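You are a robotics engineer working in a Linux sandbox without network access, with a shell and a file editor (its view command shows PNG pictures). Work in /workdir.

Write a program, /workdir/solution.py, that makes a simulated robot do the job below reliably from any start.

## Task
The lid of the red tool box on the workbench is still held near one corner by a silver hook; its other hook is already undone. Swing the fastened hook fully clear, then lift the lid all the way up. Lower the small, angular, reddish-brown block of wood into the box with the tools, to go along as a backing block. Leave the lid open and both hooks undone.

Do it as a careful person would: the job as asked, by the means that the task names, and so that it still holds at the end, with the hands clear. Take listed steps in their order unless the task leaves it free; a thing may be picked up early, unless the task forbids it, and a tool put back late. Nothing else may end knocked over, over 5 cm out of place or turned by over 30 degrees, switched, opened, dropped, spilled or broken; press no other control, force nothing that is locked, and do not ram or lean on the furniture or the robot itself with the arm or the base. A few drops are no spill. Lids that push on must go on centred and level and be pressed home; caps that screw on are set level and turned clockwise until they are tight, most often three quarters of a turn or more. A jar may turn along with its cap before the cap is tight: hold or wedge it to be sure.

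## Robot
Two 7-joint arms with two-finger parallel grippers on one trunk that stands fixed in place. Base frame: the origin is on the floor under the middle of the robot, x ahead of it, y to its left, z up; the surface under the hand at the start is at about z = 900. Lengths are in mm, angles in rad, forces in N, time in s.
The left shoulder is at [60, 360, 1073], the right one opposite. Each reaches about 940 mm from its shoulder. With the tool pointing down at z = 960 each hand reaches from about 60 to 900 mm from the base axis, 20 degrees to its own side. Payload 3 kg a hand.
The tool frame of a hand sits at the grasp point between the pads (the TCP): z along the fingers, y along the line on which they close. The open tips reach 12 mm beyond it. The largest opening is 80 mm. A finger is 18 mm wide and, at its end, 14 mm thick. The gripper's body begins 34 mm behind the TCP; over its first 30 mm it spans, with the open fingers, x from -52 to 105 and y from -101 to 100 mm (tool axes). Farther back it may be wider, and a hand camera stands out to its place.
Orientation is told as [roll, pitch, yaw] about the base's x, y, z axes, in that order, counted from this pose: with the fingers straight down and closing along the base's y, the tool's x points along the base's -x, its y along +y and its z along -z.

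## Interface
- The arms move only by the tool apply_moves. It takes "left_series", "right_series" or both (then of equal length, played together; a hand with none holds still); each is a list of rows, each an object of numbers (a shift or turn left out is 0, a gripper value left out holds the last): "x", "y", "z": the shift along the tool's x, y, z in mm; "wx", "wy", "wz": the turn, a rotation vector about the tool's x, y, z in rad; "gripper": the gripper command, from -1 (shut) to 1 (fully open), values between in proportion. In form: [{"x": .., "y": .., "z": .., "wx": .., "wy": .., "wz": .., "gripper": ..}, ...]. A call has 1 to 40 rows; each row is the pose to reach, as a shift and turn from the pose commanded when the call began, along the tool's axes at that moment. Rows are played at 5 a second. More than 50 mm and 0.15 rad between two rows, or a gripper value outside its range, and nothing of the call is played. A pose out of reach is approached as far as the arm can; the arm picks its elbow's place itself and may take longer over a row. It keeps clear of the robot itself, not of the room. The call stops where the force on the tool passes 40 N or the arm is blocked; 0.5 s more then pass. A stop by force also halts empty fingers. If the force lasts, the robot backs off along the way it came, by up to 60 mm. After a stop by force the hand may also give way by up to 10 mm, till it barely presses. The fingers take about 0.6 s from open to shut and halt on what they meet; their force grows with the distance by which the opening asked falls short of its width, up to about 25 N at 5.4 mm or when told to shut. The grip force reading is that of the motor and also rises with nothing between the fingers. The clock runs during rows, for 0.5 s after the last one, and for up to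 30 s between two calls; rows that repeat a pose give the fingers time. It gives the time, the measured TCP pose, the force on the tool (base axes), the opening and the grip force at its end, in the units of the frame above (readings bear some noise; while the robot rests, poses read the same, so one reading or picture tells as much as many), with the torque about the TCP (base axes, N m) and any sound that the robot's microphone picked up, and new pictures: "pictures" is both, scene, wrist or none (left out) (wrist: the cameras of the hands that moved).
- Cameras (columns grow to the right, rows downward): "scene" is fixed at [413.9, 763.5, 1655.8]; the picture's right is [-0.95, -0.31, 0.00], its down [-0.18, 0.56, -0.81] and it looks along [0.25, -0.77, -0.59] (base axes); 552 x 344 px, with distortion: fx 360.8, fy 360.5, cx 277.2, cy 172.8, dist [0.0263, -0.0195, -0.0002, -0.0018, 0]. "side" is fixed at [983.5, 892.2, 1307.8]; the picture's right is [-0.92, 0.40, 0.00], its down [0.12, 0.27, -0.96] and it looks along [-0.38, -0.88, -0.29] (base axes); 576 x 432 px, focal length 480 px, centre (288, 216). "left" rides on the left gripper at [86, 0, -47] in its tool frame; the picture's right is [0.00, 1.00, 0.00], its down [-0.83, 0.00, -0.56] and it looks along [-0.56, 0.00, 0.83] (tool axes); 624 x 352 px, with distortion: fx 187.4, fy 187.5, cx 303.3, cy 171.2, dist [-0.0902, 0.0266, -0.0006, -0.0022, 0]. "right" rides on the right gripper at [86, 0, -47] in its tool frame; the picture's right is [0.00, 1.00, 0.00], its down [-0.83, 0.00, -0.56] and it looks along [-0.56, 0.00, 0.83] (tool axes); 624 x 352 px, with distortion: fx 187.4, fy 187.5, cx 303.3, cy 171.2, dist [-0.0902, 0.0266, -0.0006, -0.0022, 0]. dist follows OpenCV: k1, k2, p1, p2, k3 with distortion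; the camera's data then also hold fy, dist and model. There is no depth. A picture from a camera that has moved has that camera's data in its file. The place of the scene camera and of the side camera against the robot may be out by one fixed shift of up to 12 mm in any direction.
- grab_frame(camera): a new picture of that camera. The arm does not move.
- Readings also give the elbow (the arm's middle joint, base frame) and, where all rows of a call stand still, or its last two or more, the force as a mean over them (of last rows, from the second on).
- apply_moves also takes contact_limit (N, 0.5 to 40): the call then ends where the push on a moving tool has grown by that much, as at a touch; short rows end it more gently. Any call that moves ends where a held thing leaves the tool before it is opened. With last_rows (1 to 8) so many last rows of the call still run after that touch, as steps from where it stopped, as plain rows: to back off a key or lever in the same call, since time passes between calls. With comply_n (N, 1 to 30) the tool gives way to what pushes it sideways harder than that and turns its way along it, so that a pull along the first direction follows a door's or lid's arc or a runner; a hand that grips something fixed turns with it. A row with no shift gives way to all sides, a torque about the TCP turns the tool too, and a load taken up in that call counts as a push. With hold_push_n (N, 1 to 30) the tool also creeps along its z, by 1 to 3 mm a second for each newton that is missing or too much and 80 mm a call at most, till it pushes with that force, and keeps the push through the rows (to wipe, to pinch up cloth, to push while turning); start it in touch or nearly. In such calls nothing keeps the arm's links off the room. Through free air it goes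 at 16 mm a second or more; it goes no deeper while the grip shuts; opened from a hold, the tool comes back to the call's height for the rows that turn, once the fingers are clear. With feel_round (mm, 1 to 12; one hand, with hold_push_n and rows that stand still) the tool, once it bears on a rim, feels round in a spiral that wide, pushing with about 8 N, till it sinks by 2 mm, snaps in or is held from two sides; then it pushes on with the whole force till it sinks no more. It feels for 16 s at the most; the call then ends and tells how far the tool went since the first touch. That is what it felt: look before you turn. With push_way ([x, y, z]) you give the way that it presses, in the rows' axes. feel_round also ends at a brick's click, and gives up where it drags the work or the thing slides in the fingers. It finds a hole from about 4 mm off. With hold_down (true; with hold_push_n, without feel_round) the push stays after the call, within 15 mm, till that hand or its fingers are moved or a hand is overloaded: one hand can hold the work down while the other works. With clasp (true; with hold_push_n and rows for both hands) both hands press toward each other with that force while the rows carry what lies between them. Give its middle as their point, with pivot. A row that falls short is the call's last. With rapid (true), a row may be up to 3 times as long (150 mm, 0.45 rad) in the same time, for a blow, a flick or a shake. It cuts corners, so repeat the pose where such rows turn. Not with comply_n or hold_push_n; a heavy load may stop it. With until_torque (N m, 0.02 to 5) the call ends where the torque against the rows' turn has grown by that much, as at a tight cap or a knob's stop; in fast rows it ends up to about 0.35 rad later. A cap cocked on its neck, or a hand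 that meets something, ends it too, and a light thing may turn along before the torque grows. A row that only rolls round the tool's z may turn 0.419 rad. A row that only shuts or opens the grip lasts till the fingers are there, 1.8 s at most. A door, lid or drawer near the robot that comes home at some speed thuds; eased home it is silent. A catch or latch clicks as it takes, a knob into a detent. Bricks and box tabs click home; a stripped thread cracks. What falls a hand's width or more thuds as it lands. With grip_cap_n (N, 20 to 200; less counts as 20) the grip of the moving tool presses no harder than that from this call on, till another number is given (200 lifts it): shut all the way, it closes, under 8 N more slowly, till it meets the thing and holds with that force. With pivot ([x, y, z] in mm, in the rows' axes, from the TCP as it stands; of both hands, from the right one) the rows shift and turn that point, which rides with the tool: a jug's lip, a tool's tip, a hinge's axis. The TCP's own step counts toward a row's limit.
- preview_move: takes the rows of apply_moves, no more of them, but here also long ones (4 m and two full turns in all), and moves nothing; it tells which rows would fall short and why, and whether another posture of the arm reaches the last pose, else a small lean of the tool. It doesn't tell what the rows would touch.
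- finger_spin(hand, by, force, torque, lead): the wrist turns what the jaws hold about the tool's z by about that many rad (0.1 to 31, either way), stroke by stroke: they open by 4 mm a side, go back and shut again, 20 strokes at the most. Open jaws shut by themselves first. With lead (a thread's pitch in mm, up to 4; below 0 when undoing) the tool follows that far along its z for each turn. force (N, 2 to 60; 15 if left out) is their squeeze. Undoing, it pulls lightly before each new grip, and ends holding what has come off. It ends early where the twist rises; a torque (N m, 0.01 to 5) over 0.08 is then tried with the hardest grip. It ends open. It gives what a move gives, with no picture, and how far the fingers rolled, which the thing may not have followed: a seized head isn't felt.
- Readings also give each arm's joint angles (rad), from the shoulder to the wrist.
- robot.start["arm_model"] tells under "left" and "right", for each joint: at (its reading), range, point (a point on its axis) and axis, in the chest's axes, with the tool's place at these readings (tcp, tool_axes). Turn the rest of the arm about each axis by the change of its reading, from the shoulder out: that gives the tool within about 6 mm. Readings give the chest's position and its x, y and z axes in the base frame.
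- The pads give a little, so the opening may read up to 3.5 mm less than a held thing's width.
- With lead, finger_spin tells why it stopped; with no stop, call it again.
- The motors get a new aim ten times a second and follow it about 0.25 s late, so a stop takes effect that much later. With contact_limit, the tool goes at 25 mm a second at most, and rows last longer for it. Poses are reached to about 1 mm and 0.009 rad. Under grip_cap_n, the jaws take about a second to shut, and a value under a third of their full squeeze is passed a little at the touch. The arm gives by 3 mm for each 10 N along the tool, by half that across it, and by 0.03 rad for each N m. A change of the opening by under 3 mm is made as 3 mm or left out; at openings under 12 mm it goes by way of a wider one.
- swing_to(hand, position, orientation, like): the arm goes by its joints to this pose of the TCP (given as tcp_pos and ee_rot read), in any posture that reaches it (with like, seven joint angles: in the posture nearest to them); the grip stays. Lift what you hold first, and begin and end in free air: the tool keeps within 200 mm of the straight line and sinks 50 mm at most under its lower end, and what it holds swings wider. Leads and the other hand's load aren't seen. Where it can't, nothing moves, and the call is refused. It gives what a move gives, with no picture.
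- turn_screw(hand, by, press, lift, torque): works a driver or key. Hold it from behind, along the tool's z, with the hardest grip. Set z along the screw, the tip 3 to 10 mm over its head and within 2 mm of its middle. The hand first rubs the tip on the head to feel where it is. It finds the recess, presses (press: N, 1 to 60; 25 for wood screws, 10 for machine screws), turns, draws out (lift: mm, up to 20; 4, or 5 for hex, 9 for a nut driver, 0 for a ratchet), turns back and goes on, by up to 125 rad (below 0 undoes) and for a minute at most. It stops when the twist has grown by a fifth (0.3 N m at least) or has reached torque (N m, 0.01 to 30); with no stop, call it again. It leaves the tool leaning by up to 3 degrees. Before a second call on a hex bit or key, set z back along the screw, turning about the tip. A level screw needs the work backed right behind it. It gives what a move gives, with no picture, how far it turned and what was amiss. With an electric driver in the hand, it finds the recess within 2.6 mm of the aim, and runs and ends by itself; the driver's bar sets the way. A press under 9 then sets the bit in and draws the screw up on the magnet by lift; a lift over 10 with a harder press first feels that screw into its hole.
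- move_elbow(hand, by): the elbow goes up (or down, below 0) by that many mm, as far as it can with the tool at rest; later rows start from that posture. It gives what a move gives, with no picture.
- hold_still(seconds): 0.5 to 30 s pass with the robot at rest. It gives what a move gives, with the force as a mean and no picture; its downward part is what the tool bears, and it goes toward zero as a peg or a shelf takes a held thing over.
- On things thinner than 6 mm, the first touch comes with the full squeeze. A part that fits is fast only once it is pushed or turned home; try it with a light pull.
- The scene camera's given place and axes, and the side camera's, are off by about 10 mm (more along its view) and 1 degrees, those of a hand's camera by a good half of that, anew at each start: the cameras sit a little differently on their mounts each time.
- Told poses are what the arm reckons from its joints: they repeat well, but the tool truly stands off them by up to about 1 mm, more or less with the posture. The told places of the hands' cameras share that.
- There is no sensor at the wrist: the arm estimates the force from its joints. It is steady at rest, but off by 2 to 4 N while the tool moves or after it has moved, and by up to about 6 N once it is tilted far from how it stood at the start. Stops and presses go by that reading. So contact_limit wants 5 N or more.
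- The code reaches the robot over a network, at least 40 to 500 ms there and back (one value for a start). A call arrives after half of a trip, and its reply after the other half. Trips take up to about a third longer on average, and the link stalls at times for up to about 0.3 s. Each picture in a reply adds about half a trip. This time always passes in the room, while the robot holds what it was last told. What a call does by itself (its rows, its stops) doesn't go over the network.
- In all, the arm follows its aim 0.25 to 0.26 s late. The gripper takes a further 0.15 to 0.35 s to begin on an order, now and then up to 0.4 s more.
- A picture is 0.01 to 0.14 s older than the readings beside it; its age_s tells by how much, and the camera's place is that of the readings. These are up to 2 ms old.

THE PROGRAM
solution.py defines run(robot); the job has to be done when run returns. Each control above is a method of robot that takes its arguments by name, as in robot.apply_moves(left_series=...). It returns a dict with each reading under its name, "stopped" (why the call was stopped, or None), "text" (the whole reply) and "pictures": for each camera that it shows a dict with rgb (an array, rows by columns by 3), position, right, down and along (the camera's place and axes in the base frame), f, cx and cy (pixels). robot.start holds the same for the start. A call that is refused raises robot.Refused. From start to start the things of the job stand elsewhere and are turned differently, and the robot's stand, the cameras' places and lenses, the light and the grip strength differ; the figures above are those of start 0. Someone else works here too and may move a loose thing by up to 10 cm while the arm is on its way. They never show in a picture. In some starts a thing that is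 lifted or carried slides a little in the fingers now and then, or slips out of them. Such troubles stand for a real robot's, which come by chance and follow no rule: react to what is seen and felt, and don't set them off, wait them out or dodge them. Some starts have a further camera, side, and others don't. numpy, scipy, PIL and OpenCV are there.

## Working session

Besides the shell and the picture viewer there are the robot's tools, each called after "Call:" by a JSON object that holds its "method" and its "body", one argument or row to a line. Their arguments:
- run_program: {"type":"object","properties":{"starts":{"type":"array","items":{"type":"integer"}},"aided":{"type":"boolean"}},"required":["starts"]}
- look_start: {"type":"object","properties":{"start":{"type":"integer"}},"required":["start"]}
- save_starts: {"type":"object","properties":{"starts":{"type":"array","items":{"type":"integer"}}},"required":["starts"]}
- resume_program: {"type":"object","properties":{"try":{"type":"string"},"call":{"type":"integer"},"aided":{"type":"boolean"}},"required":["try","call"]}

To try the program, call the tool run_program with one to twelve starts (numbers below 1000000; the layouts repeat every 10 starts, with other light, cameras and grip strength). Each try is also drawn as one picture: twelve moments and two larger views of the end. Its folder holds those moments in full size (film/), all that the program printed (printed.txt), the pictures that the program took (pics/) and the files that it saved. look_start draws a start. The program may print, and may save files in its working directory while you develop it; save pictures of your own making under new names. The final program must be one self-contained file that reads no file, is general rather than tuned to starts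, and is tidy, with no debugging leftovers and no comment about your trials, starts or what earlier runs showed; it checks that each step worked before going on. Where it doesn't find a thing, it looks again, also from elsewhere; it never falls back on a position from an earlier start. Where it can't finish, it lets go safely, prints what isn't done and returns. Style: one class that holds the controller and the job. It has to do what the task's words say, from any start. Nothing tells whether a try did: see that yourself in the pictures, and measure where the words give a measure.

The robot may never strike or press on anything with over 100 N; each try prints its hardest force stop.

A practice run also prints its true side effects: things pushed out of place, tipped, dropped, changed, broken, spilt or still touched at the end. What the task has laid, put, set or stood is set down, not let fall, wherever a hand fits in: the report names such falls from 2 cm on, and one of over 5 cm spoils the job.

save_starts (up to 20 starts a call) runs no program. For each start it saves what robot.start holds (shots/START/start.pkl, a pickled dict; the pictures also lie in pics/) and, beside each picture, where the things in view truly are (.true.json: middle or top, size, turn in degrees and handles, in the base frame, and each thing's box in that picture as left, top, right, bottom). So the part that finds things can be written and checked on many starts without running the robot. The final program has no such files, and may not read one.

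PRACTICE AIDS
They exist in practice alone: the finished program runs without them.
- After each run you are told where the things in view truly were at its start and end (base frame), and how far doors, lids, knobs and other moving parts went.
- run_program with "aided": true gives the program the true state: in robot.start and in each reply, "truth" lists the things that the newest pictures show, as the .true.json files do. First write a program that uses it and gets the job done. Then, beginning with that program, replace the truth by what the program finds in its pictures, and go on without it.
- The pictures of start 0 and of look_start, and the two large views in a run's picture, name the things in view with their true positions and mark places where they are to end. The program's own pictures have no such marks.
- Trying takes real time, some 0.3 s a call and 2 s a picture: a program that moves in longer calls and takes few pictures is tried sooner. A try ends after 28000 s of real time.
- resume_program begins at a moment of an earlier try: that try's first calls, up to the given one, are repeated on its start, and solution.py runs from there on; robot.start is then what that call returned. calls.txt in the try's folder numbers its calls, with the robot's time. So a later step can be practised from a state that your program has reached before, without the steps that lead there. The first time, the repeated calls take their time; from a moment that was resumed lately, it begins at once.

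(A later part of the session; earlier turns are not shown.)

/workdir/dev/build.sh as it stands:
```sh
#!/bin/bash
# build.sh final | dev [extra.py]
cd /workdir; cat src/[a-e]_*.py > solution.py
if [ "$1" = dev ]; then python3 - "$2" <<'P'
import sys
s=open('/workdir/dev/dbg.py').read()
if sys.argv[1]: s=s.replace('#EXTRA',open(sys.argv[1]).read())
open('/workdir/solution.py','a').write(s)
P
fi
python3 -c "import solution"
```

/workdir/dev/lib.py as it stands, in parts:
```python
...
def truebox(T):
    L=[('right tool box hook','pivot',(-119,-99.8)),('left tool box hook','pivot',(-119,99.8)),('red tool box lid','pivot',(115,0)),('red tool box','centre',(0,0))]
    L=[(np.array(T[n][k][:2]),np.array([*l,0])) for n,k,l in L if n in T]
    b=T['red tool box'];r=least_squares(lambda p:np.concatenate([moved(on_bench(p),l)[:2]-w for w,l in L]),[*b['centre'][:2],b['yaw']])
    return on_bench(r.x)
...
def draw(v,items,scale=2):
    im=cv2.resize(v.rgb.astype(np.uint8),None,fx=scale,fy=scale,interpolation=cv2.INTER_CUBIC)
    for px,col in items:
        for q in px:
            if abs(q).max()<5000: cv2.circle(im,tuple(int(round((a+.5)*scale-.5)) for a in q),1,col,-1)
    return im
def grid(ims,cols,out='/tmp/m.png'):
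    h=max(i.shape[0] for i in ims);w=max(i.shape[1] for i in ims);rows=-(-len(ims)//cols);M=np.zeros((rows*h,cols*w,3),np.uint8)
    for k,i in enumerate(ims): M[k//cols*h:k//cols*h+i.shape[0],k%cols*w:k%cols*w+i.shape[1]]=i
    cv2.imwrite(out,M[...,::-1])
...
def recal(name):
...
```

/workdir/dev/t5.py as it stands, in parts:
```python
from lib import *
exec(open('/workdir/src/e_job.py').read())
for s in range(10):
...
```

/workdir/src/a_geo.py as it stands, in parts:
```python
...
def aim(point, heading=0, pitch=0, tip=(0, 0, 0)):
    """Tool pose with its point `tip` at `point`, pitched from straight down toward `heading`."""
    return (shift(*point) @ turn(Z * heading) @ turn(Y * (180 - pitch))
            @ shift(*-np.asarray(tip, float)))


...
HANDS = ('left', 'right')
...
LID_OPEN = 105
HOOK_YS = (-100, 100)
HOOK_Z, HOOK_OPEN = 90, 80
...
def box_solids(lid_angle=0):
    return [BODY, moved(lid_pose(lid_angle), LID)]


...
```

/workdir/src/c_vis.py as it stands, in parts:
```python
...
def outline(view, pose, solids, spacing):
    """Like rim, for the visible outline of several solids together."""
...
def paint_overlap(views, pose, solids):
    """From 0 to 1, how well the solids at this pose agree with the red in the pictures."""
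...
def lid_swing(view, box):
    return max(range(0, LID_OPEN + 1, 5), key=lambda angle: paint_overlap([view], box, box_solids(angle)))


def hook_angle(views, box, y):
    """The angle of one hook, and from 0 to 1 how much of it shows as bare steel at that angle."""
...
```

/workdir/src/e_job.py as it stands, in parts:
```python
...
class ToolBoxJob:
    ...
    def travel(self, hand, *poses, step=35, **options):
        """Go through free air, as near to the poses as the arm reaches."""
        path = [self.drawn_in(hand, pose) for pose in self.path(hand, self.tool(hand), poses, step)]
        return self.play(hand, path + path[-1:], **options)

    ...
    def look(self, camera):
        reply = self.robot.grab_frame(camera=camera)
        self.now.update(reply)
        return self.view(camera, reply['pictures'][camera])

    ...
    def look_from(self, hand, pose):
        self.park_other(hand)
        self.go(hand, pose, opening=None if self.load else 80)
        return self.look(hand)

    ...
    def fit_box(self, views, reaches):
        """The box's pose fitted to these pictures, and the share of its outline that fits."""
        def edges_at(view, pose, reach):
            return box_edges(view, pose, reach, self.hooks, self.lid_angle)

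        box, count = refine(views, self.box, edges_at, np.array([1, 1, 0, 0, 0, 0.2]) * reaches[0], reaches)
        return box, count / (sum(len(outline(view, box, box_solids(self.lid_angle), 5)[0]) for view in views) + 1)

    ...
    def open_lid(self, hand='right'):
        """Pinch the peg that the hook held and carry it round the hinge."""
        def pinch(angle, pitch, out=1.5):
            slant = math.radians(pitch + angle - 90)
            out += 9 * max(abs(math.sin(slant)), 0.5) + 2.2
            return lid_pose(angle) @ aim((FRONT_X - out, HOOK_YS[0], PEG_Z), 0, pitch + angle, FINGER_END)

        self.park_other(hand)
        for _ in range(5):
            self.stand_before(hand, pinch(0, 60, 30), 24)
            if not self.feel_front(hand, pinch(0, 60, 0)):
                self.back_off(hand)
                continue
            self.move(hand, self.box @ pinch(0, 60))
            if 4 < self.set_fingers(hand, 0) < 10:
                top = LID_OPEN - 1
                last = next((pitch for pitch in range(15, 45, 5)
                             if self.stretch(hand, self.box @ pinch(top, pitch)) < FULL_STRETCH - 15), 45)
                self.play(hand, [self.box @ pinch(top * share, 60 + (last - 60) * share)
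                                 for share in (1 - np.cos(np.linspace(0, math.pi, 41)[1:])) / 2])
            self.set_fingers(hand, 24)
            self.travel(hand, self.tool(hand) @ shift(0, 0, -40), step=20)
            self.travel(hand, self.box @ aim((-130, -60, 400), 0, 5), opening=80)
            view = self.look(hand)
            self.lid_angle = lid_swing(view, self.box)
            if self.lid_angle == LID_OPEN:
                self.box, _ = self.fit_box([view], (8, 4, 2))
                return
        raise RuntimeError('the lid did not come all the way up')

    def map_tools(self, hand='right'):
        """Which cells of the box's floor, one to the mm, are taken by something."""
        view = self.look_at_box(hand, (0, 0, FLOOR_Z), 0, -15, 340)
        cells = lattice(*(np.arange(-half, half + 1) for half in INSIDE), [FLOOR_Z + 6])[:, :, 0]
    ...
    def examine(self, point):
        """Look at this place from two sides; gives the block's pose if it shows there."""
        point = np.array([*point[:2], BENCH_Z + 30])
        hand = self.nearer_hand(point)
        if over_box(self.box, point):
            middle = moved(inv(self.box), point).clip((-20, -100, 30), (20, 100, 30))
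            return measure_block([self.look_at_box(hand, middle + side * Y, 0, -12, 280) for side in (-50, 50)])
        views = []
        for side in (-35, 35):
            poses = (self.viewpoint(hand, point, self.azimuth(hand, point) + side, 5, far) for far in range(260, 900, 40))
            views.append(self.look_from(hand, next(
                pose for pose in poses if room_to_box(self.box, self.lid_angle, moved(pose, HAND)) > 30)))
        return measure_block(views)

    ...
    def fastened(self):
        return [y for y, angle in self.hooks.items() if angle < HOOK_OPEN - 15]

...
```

```bash
cd /workdir; cat src/d_fit.py src/d_gblock.py src/d_plan.py
```

```text
# ---------------------------------------------------------------- measuring the box

def settle(errors, values, tolerance, rounds=4):
    """Small values that make the errors small; errors beyond the tolerance count little."""
    units = np.eye(len(values))
    for _ in range(rounds):
        miss = errors(values)
        slopes = np.array([errors(values + 1e-3 * unit) - miss for unit in units]) / 1e-3
        weighted = slopes * 0.3 / (tolerance ** 2 + miss ** 2)
        values = values - np.linalg.solve(weighted @ slopes.T + units, weighted @ miss + values)
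    return values


def box_edges(view, box, reach, hooks, lid_angle=0):
    """Edges of the box in one picture, with those of the hooks where they show large."""
    edges = [paint_edges(view, box, box_solids(lid_angle), reach)]
    eye = moved(inv(box), view.pose[:3, 3])
    for y, angle in hooks.items():
        if reach <= 6 and eye[0] < -170 and norm(eye - (-120, y, HOOK_Z)) < 220:
            edges.append(paint_edges(view, box, hook_solids(y, angle), min(reach, 3), False))
    return tuple(map(np.vstack, zip(*edges)))


def calibrate(views, box, hooks, reaches):
    """Fit the box and how each camera sits on its mount.

    Gives the box's pose, the mounts and, for each picture, the share of edges that fit.
    """
    cameras = sorted({view.camera for view in views})
    spreads = [50, 50, 0.5, 10]
    for camera in cameras:
        spreads += [5, 5, 10, 0.4, 0.4, 0.4, 0.2] if camera in HANDS else [8, 8, 16, 0.8, 0.8, 0.8, 0.2]
    values = np.zeros(len(spreads))

    def model(values):
        values = values * spreads
        settings = dict(zip(cameras, values[4:].reshape(-1, 7)))
        return (box @ nudge([*values[:3], 0, 0, values[3]]),
                {camera: nudge(setting) for camera, setting in settings.items()},
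                {camera: setting[6] for camera, setting in settings.items()})

    def errors(values):
        pose, mounts, bloom = model(values)
        return [misses(view, pose, found, inv(view.pose) @ view.told @ mounts[view.camera])
                + bloom[view.camera] for view, found in zip(views, edges)]

    for reach in reaches:
        edges = [box_edges(view, model(values)[0], reach, hooks) for view in views]
        values = settle(lambda v: np.concatenate(errors(v)), values, max(0.5, reach / 8))
        pose, mounts, _ = model(values)
        for view in views:
            view.pose = view.told @ mounts[view.camera]
    return pose, mounts, [np.sum(abs(miss) < 1.2) / (len(miss) + 5) for miss in errors(values)]


def refine(views, pose, edges_at, spreads, reaches):
    """Fit a pose to edges, by a shift and a turn of about these spreads along the base's axes."""
    centre, start, values = shift(*pose[:3, 3]), pose, np.zeros(6)

    def model(values):
        return centre @ nudge(values * spreads) @ inv(centre) @ start

    def errors(values):
        return np.concatenate([misses(view, model(values), found) for view, found in zip(views, edges)])

    for reach in reaches:
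        edges = [edges_at(view, model(values), reach) for view in views]
        values = settle(errors, values, max(0.5, reach / 8))
    return model(values), np.sum(abs(errors(values)) < 1.2)


def stray_paint(view, box, lid_angle):
    """How much red shows just outside the box's outline, as a share of the red inside it."""
    away = ndimage.distance_transform_edt(~cover(view, box, box_solids(lid_angle)))[view.paint]
    return np.sum((away > 3) & (away < 20)) / (np.sum(away == 0) + 500)


# ---------------------------------------------------------------- finding the block

def chroma(rgb):
    """For each pixel, the logarithms of red over green and of green over blue."""
    return -np.diff(np.log(cv2.GaussianBlur(rgb.astype(np.float32), (0, 0), 1) + 6), axis=-1)


def colour_cast(rgb):
    """The chroma that grey has in this picture."""
    colours = chroma(rgb)[(rgb.min(-1) > 40) & (rgb.max(-1) < 200)]
    grey = np.zeros(2)
    for window in (0.2, 0.12, 0.08, 0.08):
        grey = np.median(colours[norm(colours - grey, axis=1) < window], axis=0)
    return grey


def wood_patches(view):
    """Reddish-brown patches of about the block's size, with their reach along the SPOKES."""
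    warm, yellow = np.moveaxis(chroma(view.rgb) - view.grey, -1, 0)
    brown = view.clear & (warm > 0.03) & (yellow < 0.25) & (warm < 0.3 + 2 * yellow.clip(-0.04, 0.08))
    hidden = ndimage.binary_dilation(~view.clear, iterations=3)
    disc = cv2.getStructuringElement(cv2.MORPH_ELLIPSE, (7, 7))
    patches = []
    for slope, level in itertools.product((0.3, 0.9), (0.03, 0.05, 0.07, 0.09, 0.11, 0.135, 0.16)):
        mask = cv2.morphologyEx((brown & (warm - slope * yellow > level)).astype(np.uint8), cv2.MORPH_OPEN, disc)
        for contour in cv2.findContours(mask, cv2.RETR_EXTERNAL, cv2.CHAIN_APPROX_NONE)[0]:
            pixels = contour[:, 0]
            point = cast(view, pixels.mean(0), BENCH_Z + BLOCK_MIDDLE[2])[0]
            flat = unbend(view, pixels)[:, :2].astype(np.float32)
            depth = moved(inv(view.pose), point)[2]
            area = cv2.contourArea(flat) * depth ** 2 / math.hypot(1, *flat.mean(0))
            if 1800 < area < 8500 and depth < 1400:
                reach = flat @ SPOKES + 1.2 / view.focal[0]
                cut = hidden[pixels[:, 1], pixels[:, 0], None] & (reach > reach.max(0) - 1.5 / view.focal[0])
                if cut.any(0).mean() < 0.5:
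                    patches.append(SimpleNamespace(view=view, point=point, reach=reach.max(0), whole=~cut.any(0)))
    return patches


def patch_misses(patch, poses):
    """By how many mm the block's outline, at one or many poses, passes that of the patch."""
    to_camera = inv(patch.view.pose) @ poses
    seen = BLOCK @ np.swapaxes(to_camera[..., :3, :3], -1, -2) + to_camera[..., None, :3, 3]
    depth = np.maximum(seen[..., 2:], 15)
    return ((seen[..., :2] / depth @ SPOKES).max(-2) - patch.reach) * depth.mean(-2)


def patch_cost(patch, poses, slide=False):
    """How badly the patch fits the block at these poses, if need be slid across the picture."""
    miss = patch_misses(patch, poses)
    if slide:
        miss = miss - miss[..., patch.whole] @ np.linalg.pinv(SPOKES[:, patch.whole]) @ SPOKES
    return np.hypot(1.5, np.where(patch.whole, miss, np.minimum(miss, 0))).mean(-1) - 1.5


def resting_poses():
    """The ways in which the block can lie on a level top, with its middle over the origin."""
    downs, poses = [], []
    hull = ConvexHull(BLOCK)
    for plane in sorted(hull.equations, key=lambda plane: -plane @ [*BLOCK_MIDDLE, 1]):
        under = BLOCK_MIDDLE - plane[:3] * (plane @ [*BLOCK_MIDDLE, 1])
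        if (hull.equations @ [*under, 1]).max() < 1 and all(down @ plane[:3] < 0.98 for down in downs):
            downs.append(plane[:3])
            pose = np.eye(4)
            pose[:3, :3] = Rotation.align_vectors([-Z], [plane[:3]])[0].as_matrix()
            poses.append(inv(foot_of(pose)) @ pose)
    return poses


def wood_edges(view, pose, reach):
    """Points on the block's outline, each with the clearest change of colour within reach."""
    points, pixels, normals = outline(view, pose, [BLOCK], 3)
    steps = np.arange(-reach, reach + 0.1, 0.5)
    line = pixels[:, None] + normals[:, None] * steps[:, None]
    change = np.log((sample(view.rgb, line + 1.2 * normals[:, None]) + 10)
                    / (sample(view.rgb, line - 1.2 * normals[:, None]) + 10))
    strength = np.hypot(0.4 * change.mean(-1), 2 * norm(np.diff(change), axis=-1))
    found = pixels + normals * steps[(strength / (1 + (steps / (reach + 1)) ** 2)).argmax(1), None]
    found += normals * edge_offsets(view, found, normals)[:, None].clip(-0.7, 0.7)
    keep = strength.max(1) > 0.07
    return points[keep], found[keep], normals[keep]


def fit_block(groups, pose, spreads):
    """Fit the block to the best patch of each picture; gives the pose and each picture's cost."""
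    foot, start, values = foot_of(pose), pose, np.zeros(6)

    def model(values):
        return foot @ nudge(values * spreads) @ inv(foot) @ start

    def errors(values):
        found = [(patch_misses(patch, model(values)), patch.whole) for patch in patches]
        return np.concatenate([np.where(whole, miss, np.minimum(miss, 0)) for miss, whole in found])

    for slide, tolerance in (True, 5), (False, 1.5):
        patches = [min(group, key=lambda patch: patch_cost(patch, pose, slide)) for group in groups]
        values = settle(errors, values, tolerance)
        pose = model(values)
    return pose, np.array([patch_cost(patch, pose) for patch in patches])


def patches_near(groups, point):
    """Of each picture's group of patches, those that lie round this point."""
    groups = [[patch for patch in group if norm((patch.point - point)[:2]) < 40] for group in groups]
    return [group for group in groups if group]


def block_sightings(views):
    """Where the pictures show something like the block, the likeliest first.

    Each sighting has a merit, a point, its groups of patches and the resting poses that suit best.
    """
    lying = np.array([turn(Z * heading) @ pose for pose in resting_poses() for heading in range(0, 360, 15)])
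    found = [wood_patches(view) for view in views]
    patches = sum(found, [])
    for patch in patches:
        patch.costs = patch_cost(patch, shift(*patch.point[:2], BENCH_Z) @ lying, slide=True)
    sightings = []
    for seed in sorted(patches, key=lambda patch: patch.costs.min()):
        if seed.costs.min() < 2 and all(norm(seed.point - other.point) > 40 for other in sightings):
            groups = patches_near(found, seed.point)
            merits = sum(1 / (1 + np.min([patch.costs for patch in group], axis=0)) for group in groups)
            sightings.append(SimpleNamespace(merit=merits.max(), point=seed.point, groups=groups,
                                             poses=shift(*seed.point[:2], BENCH_Z) @ lying[np.argsort(-merits)[:8]]))
    return sorted(sightings, key=lambda sighting: -sighting.merit)


def trace_block(views, pose, spreads):
    """Fit the block to edges; gives the pose and the share of its outline that lies on them."""
    pose, count = refine(views, pose, wood_edges, np.minimum(spreads, 4), (3, 2))
    return pose, count / (sum(len(outline(view, pose, [BLOCK], 3)[0]) for view in views) + 1)


def measure_block(views):
    """The pose of the block if these near pictures agree on one, lying flat or leaning."""
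    fits = []
    for sighting in block_sightings(views)[:2]:
        if len(sighting.groups) == len(views):
            for flat, (spreads, doubt) in itertools.product(sighting.poses, [(LYING, 0), (LEANING, 0.25)]):
                pose, costs = fit_block(sighting.groups, flat, spreads)
                if not doubt or pose[2, :3] @ flat[2, :3] < math.cos(math.radians(6)):
                    fits.append((costs.mean() + doubt, pose, spreads))
    traced = []
    for cost, pose, spreads in sorted(fits, key=lambda fit: fit[0])[:4]:
        pose, share = trace_block(views, pose, spreads)
        if cost < 2 and share > 0.65 and -8 < foot_of(pose)[2, 3] - BENCH_Z < 100:
            traced.append((cost - 2 * share, pose))
    return min(traced, key=lambda fit: fit[0], default=(0, None))[1]


def follow_block(view, block):
    """The block's pose measured anew in a picture, or None if it isn't where it was."""
    groups = patches_near([wood_patches(view)], moved(block, BLOCK_MIDDLE))
    if not groups:
        return None
    pose, costs = fit_block(groups, block, SETTLED)
    pose, share = trace_block([view], pose, SETTLED)
    return pose if costs[0] < 2 and share > 0.6 and np.less(gap(pose, block), 12).all() else None


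# ---------------------------------------------------------------- holding and placing the block

Option = namedtuple('Option', 'cost hand grip place')


def cheapest(options, count):
    return sorted((option for option in options if option.cost < math.inf), key=lambda option: option.cost)[:count]


def foot_of(block):
    """The unturned frame under the block's middle, level with its lowest point."""
    return shift(*moved(block, BLOCK_MIDDLE)[:2], moved(block, BLOCK)[:, 2].min())


def depth_inside(planes, points, way):
    """How far a convex solid reaches from each point along `way`, and the face that is met."""
    slope = planes[:, :3] @ way
    facing = planes[slope > 1e-6]
    depths = -(points @ facing[:, :3].T + facing[:, 3]) / slope[slope > 1e-6]
    return depths.min(-1), facing[depths.argmin(-1), :3]


def grips_on(shape):
    """Grips from above on two opposite faces, as tool poses in the frame of the shape's foot."""
    planes = ConvexHull(shape).equations
    grips = []
    for heading in range(0, 360, 5):
        way = turn(Z * heading)[:3, 1]
        options = []
        for offset, depth in itertools.product((0, -4, 4, -9, 9), (15, 22)):
            point = np.cross(way, Z) * offset + Z * (shape[:, 2].max() - depth)
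            (ahead, first), (behind, second) = (depth_inside(planes, point, w) for w in (way, -way))
            slant = math.degrees(math.acos(min(first @ way, -second @ way, 1)))
            if slant < 24 and 25 < ahead + behind < 66:
                cost = (slant / 14) ** 2 + (offset / 9) ** 2 + (depth - 15) / 14
                options.append((cost, ahead + behind, tuple(point + way * (ahead - behind) / 2)))
        if options:
            cost, width, point = min(options)
            for pitch in (-44, -36, -28, *range(-20, 21, 5), 28, 36, 44):
                tool = aim(point, heading, pitch)
                rise = depth_inside(planes, moved(tool, [(-28, 0, 0), (28, 0, 0)]), -tool[:3, 2])[0]
                if rise.max() < 31 and moved(tool, HAND)[:, 2].min() > 15:
                    grips.append(SimpleNamespace(tool=tool, heading=heading, width=width,
                                                 cost=cost + (pitch / 25) ** 2))
    return grips


def underside(shape):
    """Points under the low parts of a shape, and weights that are highest where it stands."""
    planes = ConvexHull(shape).equations
    points = lattice(np.arange(-56, 57, 4), np.arange(-56, 57, 4), np.arange(1, 25, 3)).reshape(-1, 8, 3)
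    weights = (points @ planes[:, :3].T + planes[:, 3] < 0).all(-1).sum(1) ** 2
    return points[weights > 0, 0], weights[weights > 0] / weights.sum()


def places_in_box(shape, under, weights, grip, tools, margin):
    """Places for a held shape on the box's floor, as costs and poses of its foot in the box frame.

    `tools` maps what lies on the floor, one cell to the mm; `margin` is kept to the walls.
    """
    places = []
    for heading in (0, 90, 180, 270):
        turned = shift(0, 0, FLOOR_Z) @ turn(Z * (heading - grip.heading))
        hand = moved(turned @ grip.tool, HAND)
        bulk = np.vstack([hand[hand[:, 2] < RIM_Z + 12], moved(turned, shape)])[:, :2]
        first, last = margin - INSIDE - bulk.min(0), INSIDE - margin - bulk.max(0)
        if (last - first).min() < 0 or hand[:-12, 2].min() < 42:
            continue
        spots = lattice(*(np.linspace(a, b, 3 + int((b - a) / 3)) for a, b in zip(first, last))).reshape(-1, 2)
        cells = np.round(spots[:, None] + moved(turned, under)[:, :2] + INSIDE).astype(int)
        room = np.minimum(spots - first, last - spots)
        costs = 200 * tools[cells[..., 0], cells[..., 1]] @ weights + ((5 - room).clip(0) ** 2).sum(1) / 25
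        for half in np.array_split(np.argsort(spots[:, 1]), 2):
            best = half[costs[half].argmin()]
            places.append((costs[best], shift(*spots[best], 0) @ turned))
    return places


def over_box(box, point):
    return (abs(moved(inv(box), point)[:2]) < INSIDE).all()


def room_to_box(box, lid_angle, points):
    """The least distance of a body's points from the box's walls and lid, with their fittings."""
    local = moved(inv(box), points)
    if over_box(box, points[points[:, 2].argmin()]):
        aside = (INSIDE - abs(local[:, :2])).min(1)
    else:
        aside = norm((abs(local[:, :2] + (4, 0)) - (120, 181)).clip(0), axis=1)
    on_lid = moved(inv(lid_pose(lid_angle)), local)
    to_lid = norm((abs(on_lid - (-5, 0, 152)) - (119, 181, 36)).clip(0), axis=1)
    return min(np.hypot(aside.clip(0), (local[:, 2] - RIM_Z).clip(0)).min(), to_lid.min())


def level_map(view, pose, points):
    """Colours at points given in the frame `pose`, and which of the points are in the picture."""
    seen = moved(inv(view.pose) @ pose, points)
    pixels = project(view, seen)
    return sample(view.rgb, pixels), (sample(view.clear, pixels) > 0.99) & (seen[..., 2] > 0), pixels
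```

```bash
cd /workdir; cat dev/dbg.py; cat dev/lib.py; ls dev runs
```

```text
from scipy.optimize import least_squares
import pickle, time, traceback
np.set_printoptions(precision=1,suppress=True,linewidth=170)
class Spy:
    def __init__(s,robot):
        s.r=robot;s.start=robot.start;s.Refused=robot.Refused;s.truth={};s.n=0;s.note(robot.start)
    def note(s,r):
        for k in r.get('truth') or []: s.truth[k['name']]=k
    def __getattr__(s,name):
        def call(**k):
            r=getattr(s.r,name)(**k);s.n+=1;s.note(r)
            if name=='apply_moves':
                h='left' if 'left_series' in k else 'right'
                ex=[l[:90] for l in r['text'].split('\n') if not l.startswith(('left_','right_','clock','chest','left joints','right joints'))]
                print(f" [{s.n}] {r['clock']} {h} n={len(k[h+'_series'])} p{np.array(r[h+'_tcp_pos'])} F{np.array(r[h+'_ft_force'])} op {r[h+'_opening']} q{np.round(r[h+'_joint angles'],1)}",*ex)
            return r
        return call
def truebox(T):
    L=[('right tool box hook','pivot',(-119,-99.8)),('left tool box hook','pivot',(-119,99.8)),('red tool box lid','pivot',(115,0)),('red tool box','centre',(0,0))]
    L=[(np.array(T[n][k][:2]),np.array([*l,0])) for n,k,l in L if n in T]
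    b=T['red tool box'];r=least_squares(lambda p:np.concatenate([moved(on_bench(p),l)[:2]-w for w,l in L]),[*b['centre'][:2],b['yaw']])
    return on_bench(r.x)
def err(A,B):
    E=inv(A)@B;return np.r_[E[:3,3],turn_of(E)]
class Dev(ToolBoxJob):
    log=[];stage='start'
    def view(s,camera,picture):
        s.log.append(dict(cam=camera,pic=picture,tool=s.tool(camera) if camera in HANDS else None,opening=s.now.get(camera+'_opening'),truth=dict(s.robot.truth),stage=s.stage,n=s.robot.n,mounts=dict(s.mounts),box=s.box,tools={h:s.tool(h) for h in HANDS}))
        if s.load and camera==s.load.hand and tblock(s.robot.truth): print('< held err (tool axes)',err(s.tool(camera),tblock(s.robot.truth)[0])[:3]-s.load.held[:3,3],s.robot.truth['mahogany offcut'])
        return super().view(camera,picture)
def tblock(T):
    b=T.get('mahogany offcut')
    return None if b is None else (shift(*b['centre'][:2],b['foot_top_z'][0])@turn(Z*b['yaw']),b['tilt'])
def blockmsg(s,r):
    t=tblock(s.robot.truth)
    if r is None: return 'None'+('' if t is None else f' truth {err(np.eye(4),t[0])} tilt {t[1]}')
    return f"{err(np.eye(4),r)} inbox {err(s.box,r)[:3]}"+('' if t is None else f' err {err(t[0],r)} tilt {t[1]}')
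def wrap(name):
    f=getattr(Dev,name)
    def g(s,*a,**k):
        old=s.stage
        if name not in('touch','box_stands','fit_box'): s.stage=name;print('>',name)
        t=time.process_time();r=f(s,*a,**k);s.stage=old
        T=s.robot.truth;msg=''
        if name=='touch': msg=f'past {r:.1f}'
        if name in('survey','find_box','feel_front','find_box_again') and 'red tool box' in T: msg=f'box err {err(truebox(T),s.box)}'
        if name=='fit_box': msg=f'share {r[1]:.2f} step {err(s.box,r[0])}'+(f' err {err(truebox(T),r[0])}' if 'red tool box' in T else '')
        if name=='box_stands': msg=str([(v.camera,round(float(stray_paint(v,s.box,s.lid_angle)),3)) for v in a[0]])
        if name=='survey': msg+=f" hooks {np.array(list(s.hooks.values()))} "+' '.join(f'{c} {err(np.eye(4),m)}' for c,m in s.mounts.items())
        if name in('undo_hook','open_lid','inspect'): msg=f"{np.array(list(s.hooks.values()))} {s.lid_angle} "+str([v.get('now') for k,v in T.items() if 'now' in v and 'box' in k])
        if name=='plan': msg=f'{r.hand} cost {r.cost:.2f} w {r.width:.1f} pitch {math.degrees(math.acos(-(r.origin@inv(r.held))[2,2])):.0f} target(box) {err(s.box,r.target)}'
        if name=='examine': msg=f'at {a[0]} '+blockmsg(s,r)
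        if name=='deliver': msg=blockmsg(s,a[0])
        if isinstance(r,(bool,np.bool_)): msg+=f' -> {r}'
        print('<',name,f'({time.process_time()-t:.1f}s)',msg);return r
    setattr(Dev,name,g)
_fb=follow_block
def follow_block(view,block):
    r=_fb(view,block);print('< follow_block',blockmsg(JOB[0],r));return r
JOB=[]
#EXTRA
for _n in 'touch feel_front find_box find_box_again survey fit_box box_stands undo_hook open_lid map_tools free_spots find_block examine plan pick deliver inspect'.split():
    if hasattr(Dev,_n): wrap(_n)
import io,contextlib
def run(robot):
    job=Dev(Spy(robot));JOB[:]=[job];out=io.StringIO()
    with contextlib.redirect_stdout(out):
        try: job.run()
        except Exception: print(traceback.format_exc())
    open('trace.txt','w').write(out.getvalue())
    print('\n'.join([l for l in out.getvalue().split('\n') if l and l[0] not in '<> '][-5:]))
    pickle.dump(job.log,open('log.pkl','wb'))
from scipy.optimize import least_squares
import glob,pickle,json,time,sys,os
for _f in sorted(glob.glob('/workdir/src/[a-d]_*.py')): exec(compile(open(_f).read(),_f,'exec'))
np.set_printoptions(precision=2,suppress=True,linewidth=170)
def mkview(name,p,tool=None,opening=80,mount=np.eye(4)):
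    rgb=p['rgb'].astype(np.float32);pose=np.eye(4);pose[:3,:3]=Rotation.from_matrix(np.column_stack([p['right'],p['down'],p['along']])).as_matrix();pose[:3,3]=p['position']
    v=SimpleNamespace(camera=name,rgb=rgb,told=pose,pose=pose@mount,focal=np.array([p['f'],p.get('fy',p['f'])]),centre=np.array([p['cx'],p['cy']])-.5,dist=np.array(p.get('dist',np.zeros(5)),float),red=cv2.GaussianBlur(redness(rgb),(0,0),.7),tool=tool,opening=opening)
    v.clear=np.pad(np.ones(np.subtract(rgb.shape[:2],8),bool),4)
    if name in HANDS: v.clear&=~cover(v,tool,hand_solids(opening))
    v.paint=(v.red>.1)&v.clear
    return v
def toolof(d,h):
    T=np.eye(4);T[:3,:3]=Rotation.from_euler('xyz',d[h+'_ee_rot']).as_matrix();T[:3,3]=d[h+'_tcp_pos'];return T@turn(Y*180)
def load(s):
    d=pickle.load(open(f'/workdir/shots/{s}/start.pkl','rb'));T={}
    for f in glob.glob(f'/workdir/shots/{s}/pics/*.true.json'):
        for t in json.load(open(f))['things']: T[t['name']]=t
    return d,T
def truebox(T):
    L=[('right tool box hook','pivot',(-119,-99.8)),('left tool box hook','pivot',(-119,99.8)),('red tool box lid','pivot',(115,0)),('red tool box','centre',(0,0))]
    L=[(np.array(T[n][k][:2]),np.array([*l,0])) for n,k,l in L if n in T]
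    b=T['red tool box'];r=least_squares(lambda p:np.concatenate([moved(on_bench(p),l)[:2]-w for w,l in L]),[*b['centre'][:2],b['yaw']])
    return on_bench(r.x)
def startviews(d): return [mkview(c,p,toolof(d,c) if c in HANDS else None) for c,p in d['pictures'].items()]
def err(A,B):
    E=inv(A)@B;return np.r_[E[:3,3],turn_of(E)[2]]
def draw(v,items,scale=2):
    im=cv2.resize(v.rgb.astype(np.uint8),None,fx=scale,fy=scale,interpolation=cv2.INTER_CUBIC)
    for px,col in items:
        for q in px:
            if abs(q).max()<5000: cv2.circle(im,tuple(int(round((a+.5)*scale-.5)) for a in q),1,col,-1)
    return im
def grid(ims,cols,out='/tmp/m.png'):
    h=max(i.shape[0] for i in ims);w=max(i.shape[1] for i in ims);rows=-(-len(ims)//cols);M=np.zeros((rows*h,cols*w,3),np.uint8)
    for k,i in enumerate(ims): M[k//cols*h:k//cols*h+i.shape[0],k%cols*w:k%cols*w+i.shape[1]]=i
    cv2.imwrite(out,M[...,::-1])
def runlog(name):
    log=pickle.load(open(f'/workdir/runs/{name}/log.pkl','rb'))
    final=log[-1]['mounts']
    grey={}
    for l in log:
        l['v']=mkview(l['cam'],l['pic'],l['tool'],l['opening'],final.get(l['cam'],np.eye(4)))
        if l['cam'] not in grey: grey[l['cam']]=colour_cast(l['pic']['rgb'])
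        l['v'].grey=grey[l['cam']]
    return log
def tb(T):
    b=T['mahogany offcut'];return shift(*b['centre'][:2],b['foot_top_z'][0])@turn(Z*b['yaw'])
def recal(name):
    log=runlog(name);S=[l for l in log if l['stage']=='survey' and l['box'] is not None];V=[l['v'] for l in S]
    f=f'/tmp/recal_{name}.pkl'
    if not os.path.exists(f):
        for v in V: v.pose=v.told
        box,m,_=calibrate(V,S[-1]['box'],{},(24,12,6,3));box,m,_=calibrate(V,box,{-100:0,100:80},(3,2));pickle.dump(m,open(f,'wb'))
    m=pickle.load(open(f,'rb'))
    for l in log: l['v'].pose=l['v'].told@m[l['cam']]
    return log
def six(A,B=None):
    E=A if B is None else inv(A)@B;return np.r_[E[:3,3],turn_of(E)]
dev:
aid.py
base.py
blk.pkl
blk.py
build.sh
col.py
crop.py
dbg.py
e1.py
e2.py
e3.py
e4.py
e5.py
geo.pkl
geo.py
inn.py
kin.py
lib.py
mont.py
shape.py
t1.py
t10.py
t11.py
t12.py
t13.py
t2.py
t3.py
t4.py
t5.py
t6.py
t7.py
t8.py
t9.py
x1.py

runs:
002_start0
003_start0
004_start0
005_start0
006_start1
007_start0
007_start1
008_start20
008_start21
009_start20
010_start22
010_start23
010_start24
010_start25
011_start26
011_start27
011_start28
011_start29
```

```bash
cd /workdir; cat > dev/t14.py <<'E'
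exec(open('/workdir/dev/lib.py').read())
ims=[]
for name in ['008_start20','008_start21','010_start22','010_start23','010_start24','010_start25','011_start26','011_start27','011_start28','011_start29']:
    log=recal(name)
    box=truebox(log[-1]['truth'])
    fixed=[l['v'] for l in log if l['cam'] not in HANDS and l['stage'] not in ('start','survey','find_box')][-2:]
    for l in log:
        if l['stage'] in('open_lid','inspect'):
            v=l['v'];lid=l['truth'].get('red tool box lid',{}).get('now')
            A=range(0,106,5)
            s1=[paint_overlap([v],box,box_solids(a)) for a in A]
            s2=[paint_overlap([v]+fixed,box,box_solids(a)) for a in A]
            print(name,l['stage'],lid,A[np.argmax(s1)],np.array(s1[-5:]),A[np.argmax(s2)],np.array(s2[-5:]))
            if name in('011_start27','011_start29') and len(ims)<8: ims.append(draw(v,[(outline(v,box,box_solids(105),4)[1],(0,255,0))],1))
grid(ims,2)
E
python3 dev/t14.py
```

```text
008_start20 open_lid -0.0 0 [0.79 0.79 0.8  0.8  0.8 ] 0 [0.72 0.72 0.73 0.74 0.74]
008_start20 open_lid 105.0 105 [0.9  0.9  0.9  0.91 0.91] 105 [0.75 0.76 0.76 0.77 0.78]
008_start21 open_lid -0.0 0 [0.8  0.81 0.81 0.81 0.81] 105 [0.72 0.75 0.76 0.78 0.78]
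008_start21 open_lid 105.0 105 [0.89 0.89 0.89 0.9  0.91] 105 [0.75 0.77 0.79 0.8  0.81]
010_start22 open_lid -0.0 0 [0.8  0.8  0.8  0.8  0.81] 105 [0.73 0.74 0.76 0.77 0.78]
010_start22 open_lid 105.0 105 [0.89 0.89 0.9  0.91 0.91] 105 [0.76 0.77 0.79 0.8  0.81]
010_start23 open_lid -0.0 0 [0.8  0.8  0.8  0.8  0.81] 105 [0.65 0.68 0.71 0.74 0.76]
010_start23 open_lid 105.0 105 [0.89 0.89 0.89 0.9  0.91] 105 [0.68 0.71 0.74 0.77 0.79]
010_start24 open_lid -0.0 0 [0.81 0.82 0.82 0.82 0.83] 105 [0.68 0.69 0.71 0.72 0.73]
010_start24 open_lid 105.0 105 [0.9  0.9  0.9  0.91 0.92] 105 [0.71 0.72 0.73 0.74 0.75]
010_start25 open_lid -0.0 0 [0.8  0.81 0.81 0.81 0.82] 105 [0.71 0.72 0.73 0.75 0.76]
010_start25 open_lid -0.0 0 [0.8  0.81 0.81 0.81 0.82] 105 [0.71 0.72 0.74 0.75 0.76]
010_start25 open_lid 105.0 105 [0.89 0.89 0.9  0.9  0.91] 105 [0.73 0.75 0.76 0.78 0.79]
011_start26 open_lid -0.0 0 [0.81 0.81 0.81 0.81 0.81] 105 [0.7  0.73 0.75 0.77 0.79]
011_start26 open_lid 105.0 105 [0.92 0.92 0.92 0.93 0.94] 105 [0.74 0.76 0.78 0.81 0.82]
011_start26 inspect 105.0 105 [0.9  0.91 0.91 0.93 0.94] 105 [0.73 0.76 0.78 0.81 0.82]
011_start27 open_lid -0.0 0 [0.8  0.81 0.81 0.81 0.81] 105 [0.68 0.71 0.73 0.75 0.76]
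011_start27 open_lid 105.0 105 [0.91 0.92 0.93 0.93 0.93] 105 [0.72 0.74 0.76 0.79 0.8 ]
011_start27 inspect 105.0 95 [0.94 0.94 0.94 0.94 0.94] 105 [0.72 0.74 0.77 0.79 0.8 ]
011_start27 open_lid 105.0 105 [0.9  0.91 0.92 0.93 0.93] 105 [0.72 0.74 0.76 0.79 0.8 ]
011_start27 open_lid 105.0 105 [0.91 0.91 0.92 0.93 0.94] 105 [0.72 0.74 0.77 0.79 0.8 ]
011_start27 open_lid 105.0 105 [0.9  0.91 0.92 0.93 0.94] 105 [0.72 0.74 0.77 0.79 0.8 ]
011_start27 open_lid 105.0 105 [0.91 0.91 0.92 0.93 0.94] 105 [0.72 0.74 0.77 0.79 0.8 ]
011_start27 open_lid 105.0 105 [0.9  0.91 0.92 0.93 0.94] 105 [0.72 0.74 0.76 0.79 0.8 ]
011_start28 open_lid -0.0 0 [0.8  0.81 0.81 0.81 0.81] 105 [0.8  0.82 0.83 0.84 0.85]
011_start28 open_lid 105.0 105 [0.9  0.9  0.91 0.91 0.92] 105 [0.83 0.85 0.86 0.88 0.89]
011_start28 inspect 105.0 105 [0.89 0.9  0.91 0.92 0.93] 105 [0.83 0.85 0.86 0.88 0.89]
011_start29 open_lid -0.0 0 [0.8  0.8  0.8  0.8  0.81] 105 [0.67 0.69 0.7  0.72 0.73]
011_start29 open_lid 105.0 105 [0.9  0.9  0.91 0.91 0.91] 105 [0.7  0.72 0.73 0.75 0.76]
011_start29 inspect 105.0 70 [0.91 0.91 0.91 0.91 0.91] 105 [0.7  0.72 0.74 0.75 0.76]
011_start29 open_lid 105.0 105 [0.91 0.91 0.92 0.93 0.94] 105 [0.71 0.72 0.74 0.76 0.77]
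011_start29 open_lid 105.0 105 [0.91 0.91 0.92 0.93 0.94] 105 [0.71 0.72 0.74 0.76 0.77]
011_start29 open_lid 105.0 105 [0.91 0.91 0.92 0.93 0.94] 105 [0.71 0.72 0.74 0.76 0.77]
011_start29 open_lid 105.0 105 [0.91 0.91 0.92 0.93 0.94] 105 [0.71 0.72 0.74 0.76 0.77]
011_start29 open_lid 105.0 105 [0.91 0.91 0.92 0.93 0.94] 105 [0.71 0.72 0.74 0.76 0.77]
```

View /tmp/m.png

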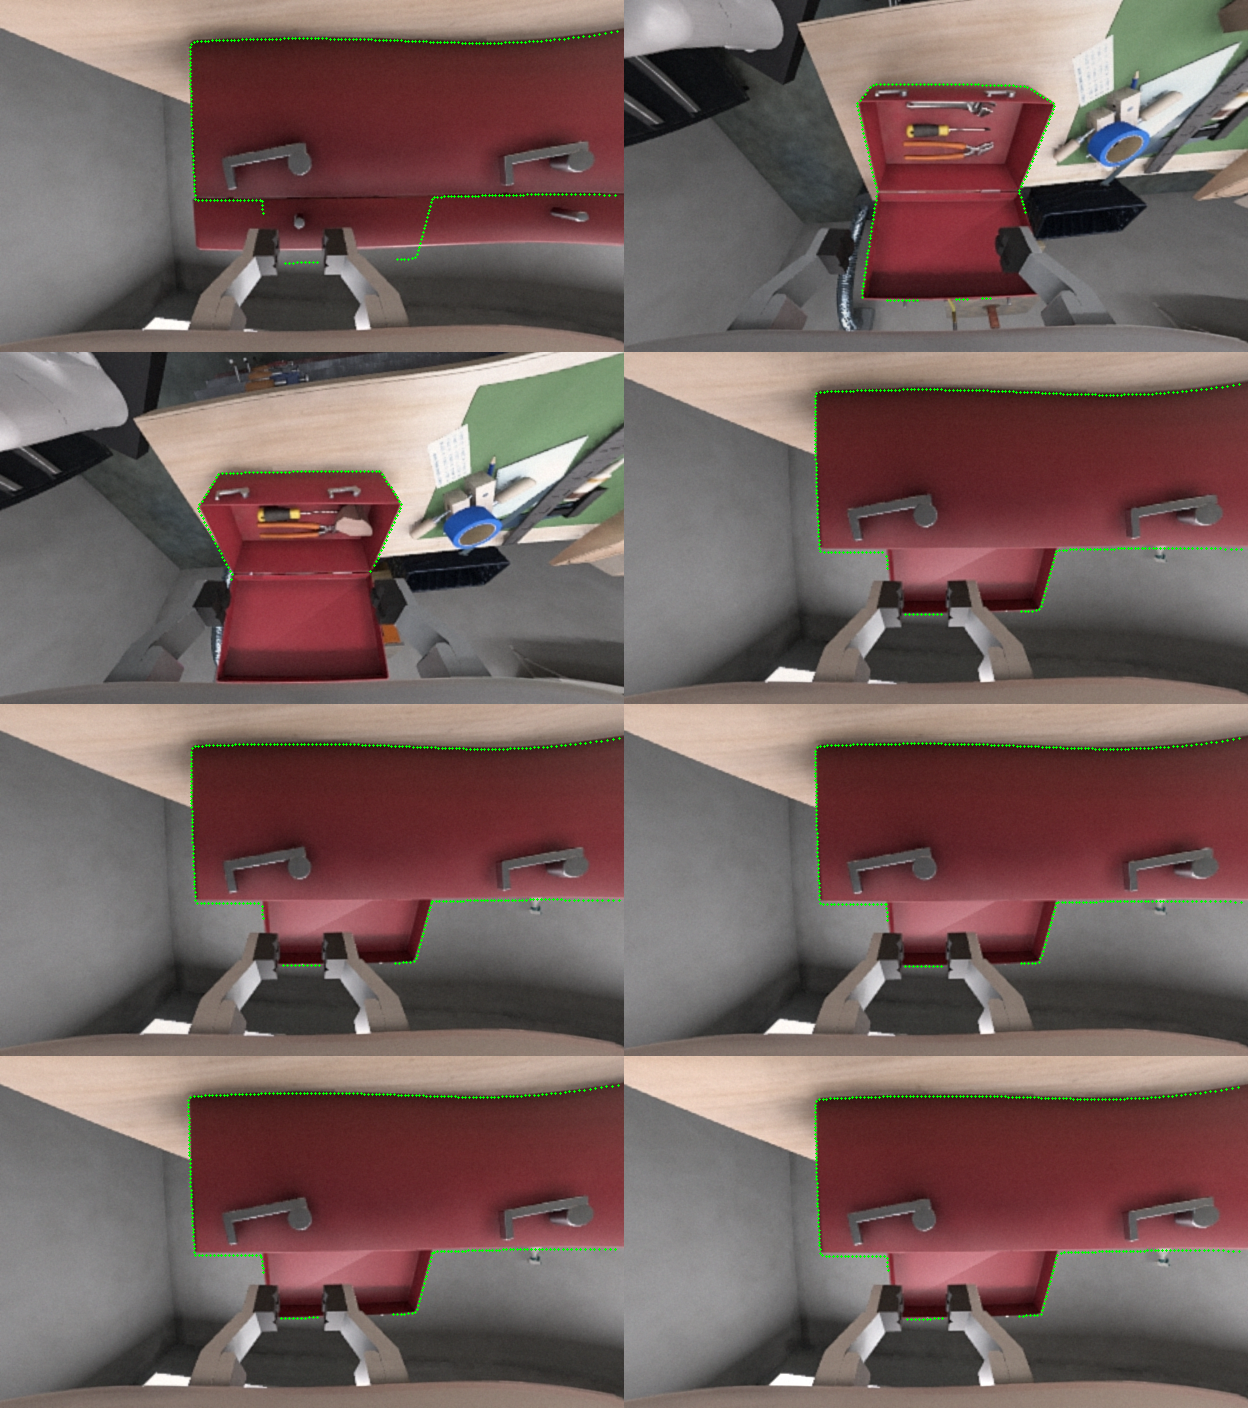

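```bash
cd /workdir; python3 - <<'E'
import re
p='src/e_job.py';s=open(p).read()
s=s.replace("""            self.travel(hand, self.box @ aim((-130, -60, 400), 0, 5), opening=80)
            view = self.look(hand)
            self.lid_angle = lid_swing(view, self.box)
            if self.lid_angle == LID_OPEN:
                self.box, _ = self.fit_box([view], (8, 4, 2))
                return
        raise RuntimeError('the lid did not come all the way up')
""","""            if self.measure_lid(hand):
                return
        raise RuntimeError('the lid did not come all the way up')

    def measure_lid(self, hand):
        \"\"\"Look at the lid from high in front of the box; true if it is all the way up.\"\"\"
        view = self.look_from(hand, self.box @ aim((-130, -60, 400), 0, 14))
        angle = lid_swing(view, self.box)
        self.lid_angle = LID_OPEN if angle >= LID_OPEN - 5 else angle
        self.box, _ = self.fit_box([view], (8, 4, 2))
        return self.lid_angle == LID_OPEN
""")
s=s.replace("""        self.lid_angle = lid_swing(view, self.box)
        self.box, _ = self.fit_box([view], (8, 4, 2))
        for y in HOOK_YS:
            angle, seen = hook_angle([view], self.box, y)
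            if seen > 0.5:
                self.hooks[y] = angle
        return self.lid_angle == LID_OPEN and not self.fastened()
""","""        self.box, _ = self.fit_box([view], (8, 4, 2))
        for y in HOOK_YS:
            angle, seen = hook_angle([view], self.box, y)
            if seen > 0.5:
                self.hooks[y] = angle
        return self.measure_lid(hand) and not self.fastened()
""")
s=s.replace("if angle < HOOK_OPEN - 15]","if angle < HOOK_OPEN - 20]")
s=s.replace("clip((-20, -100, 30), (20, 100, 30))","clip((-20, -70, 30), (20, 70, 30))")
open(p,'w').write(s)
p='dev/dbg.py';s=open(p).read()
s=s.replace("('undo_hook','open_lid','inspect')","('undo_hook','open_lid','inspect','measure_lid')").replace("undo_hook open_lid map_tools","undo_hook open_lid measure_lid map_tools")
open(p,'w').write(s)
E
dev/build.sh dev; grep -n "self.tool(hand) @ shift(0, 0, -40)" -A3 src/e_job.py
```

```text
329:            self.travel(hand, self.tool(hand) @ shift(0, 0, -40), step=20)
330-            if self.measure_lid(hand):
331-                return
332-        raise RuntimeError('the lid did not come all the way up')
```

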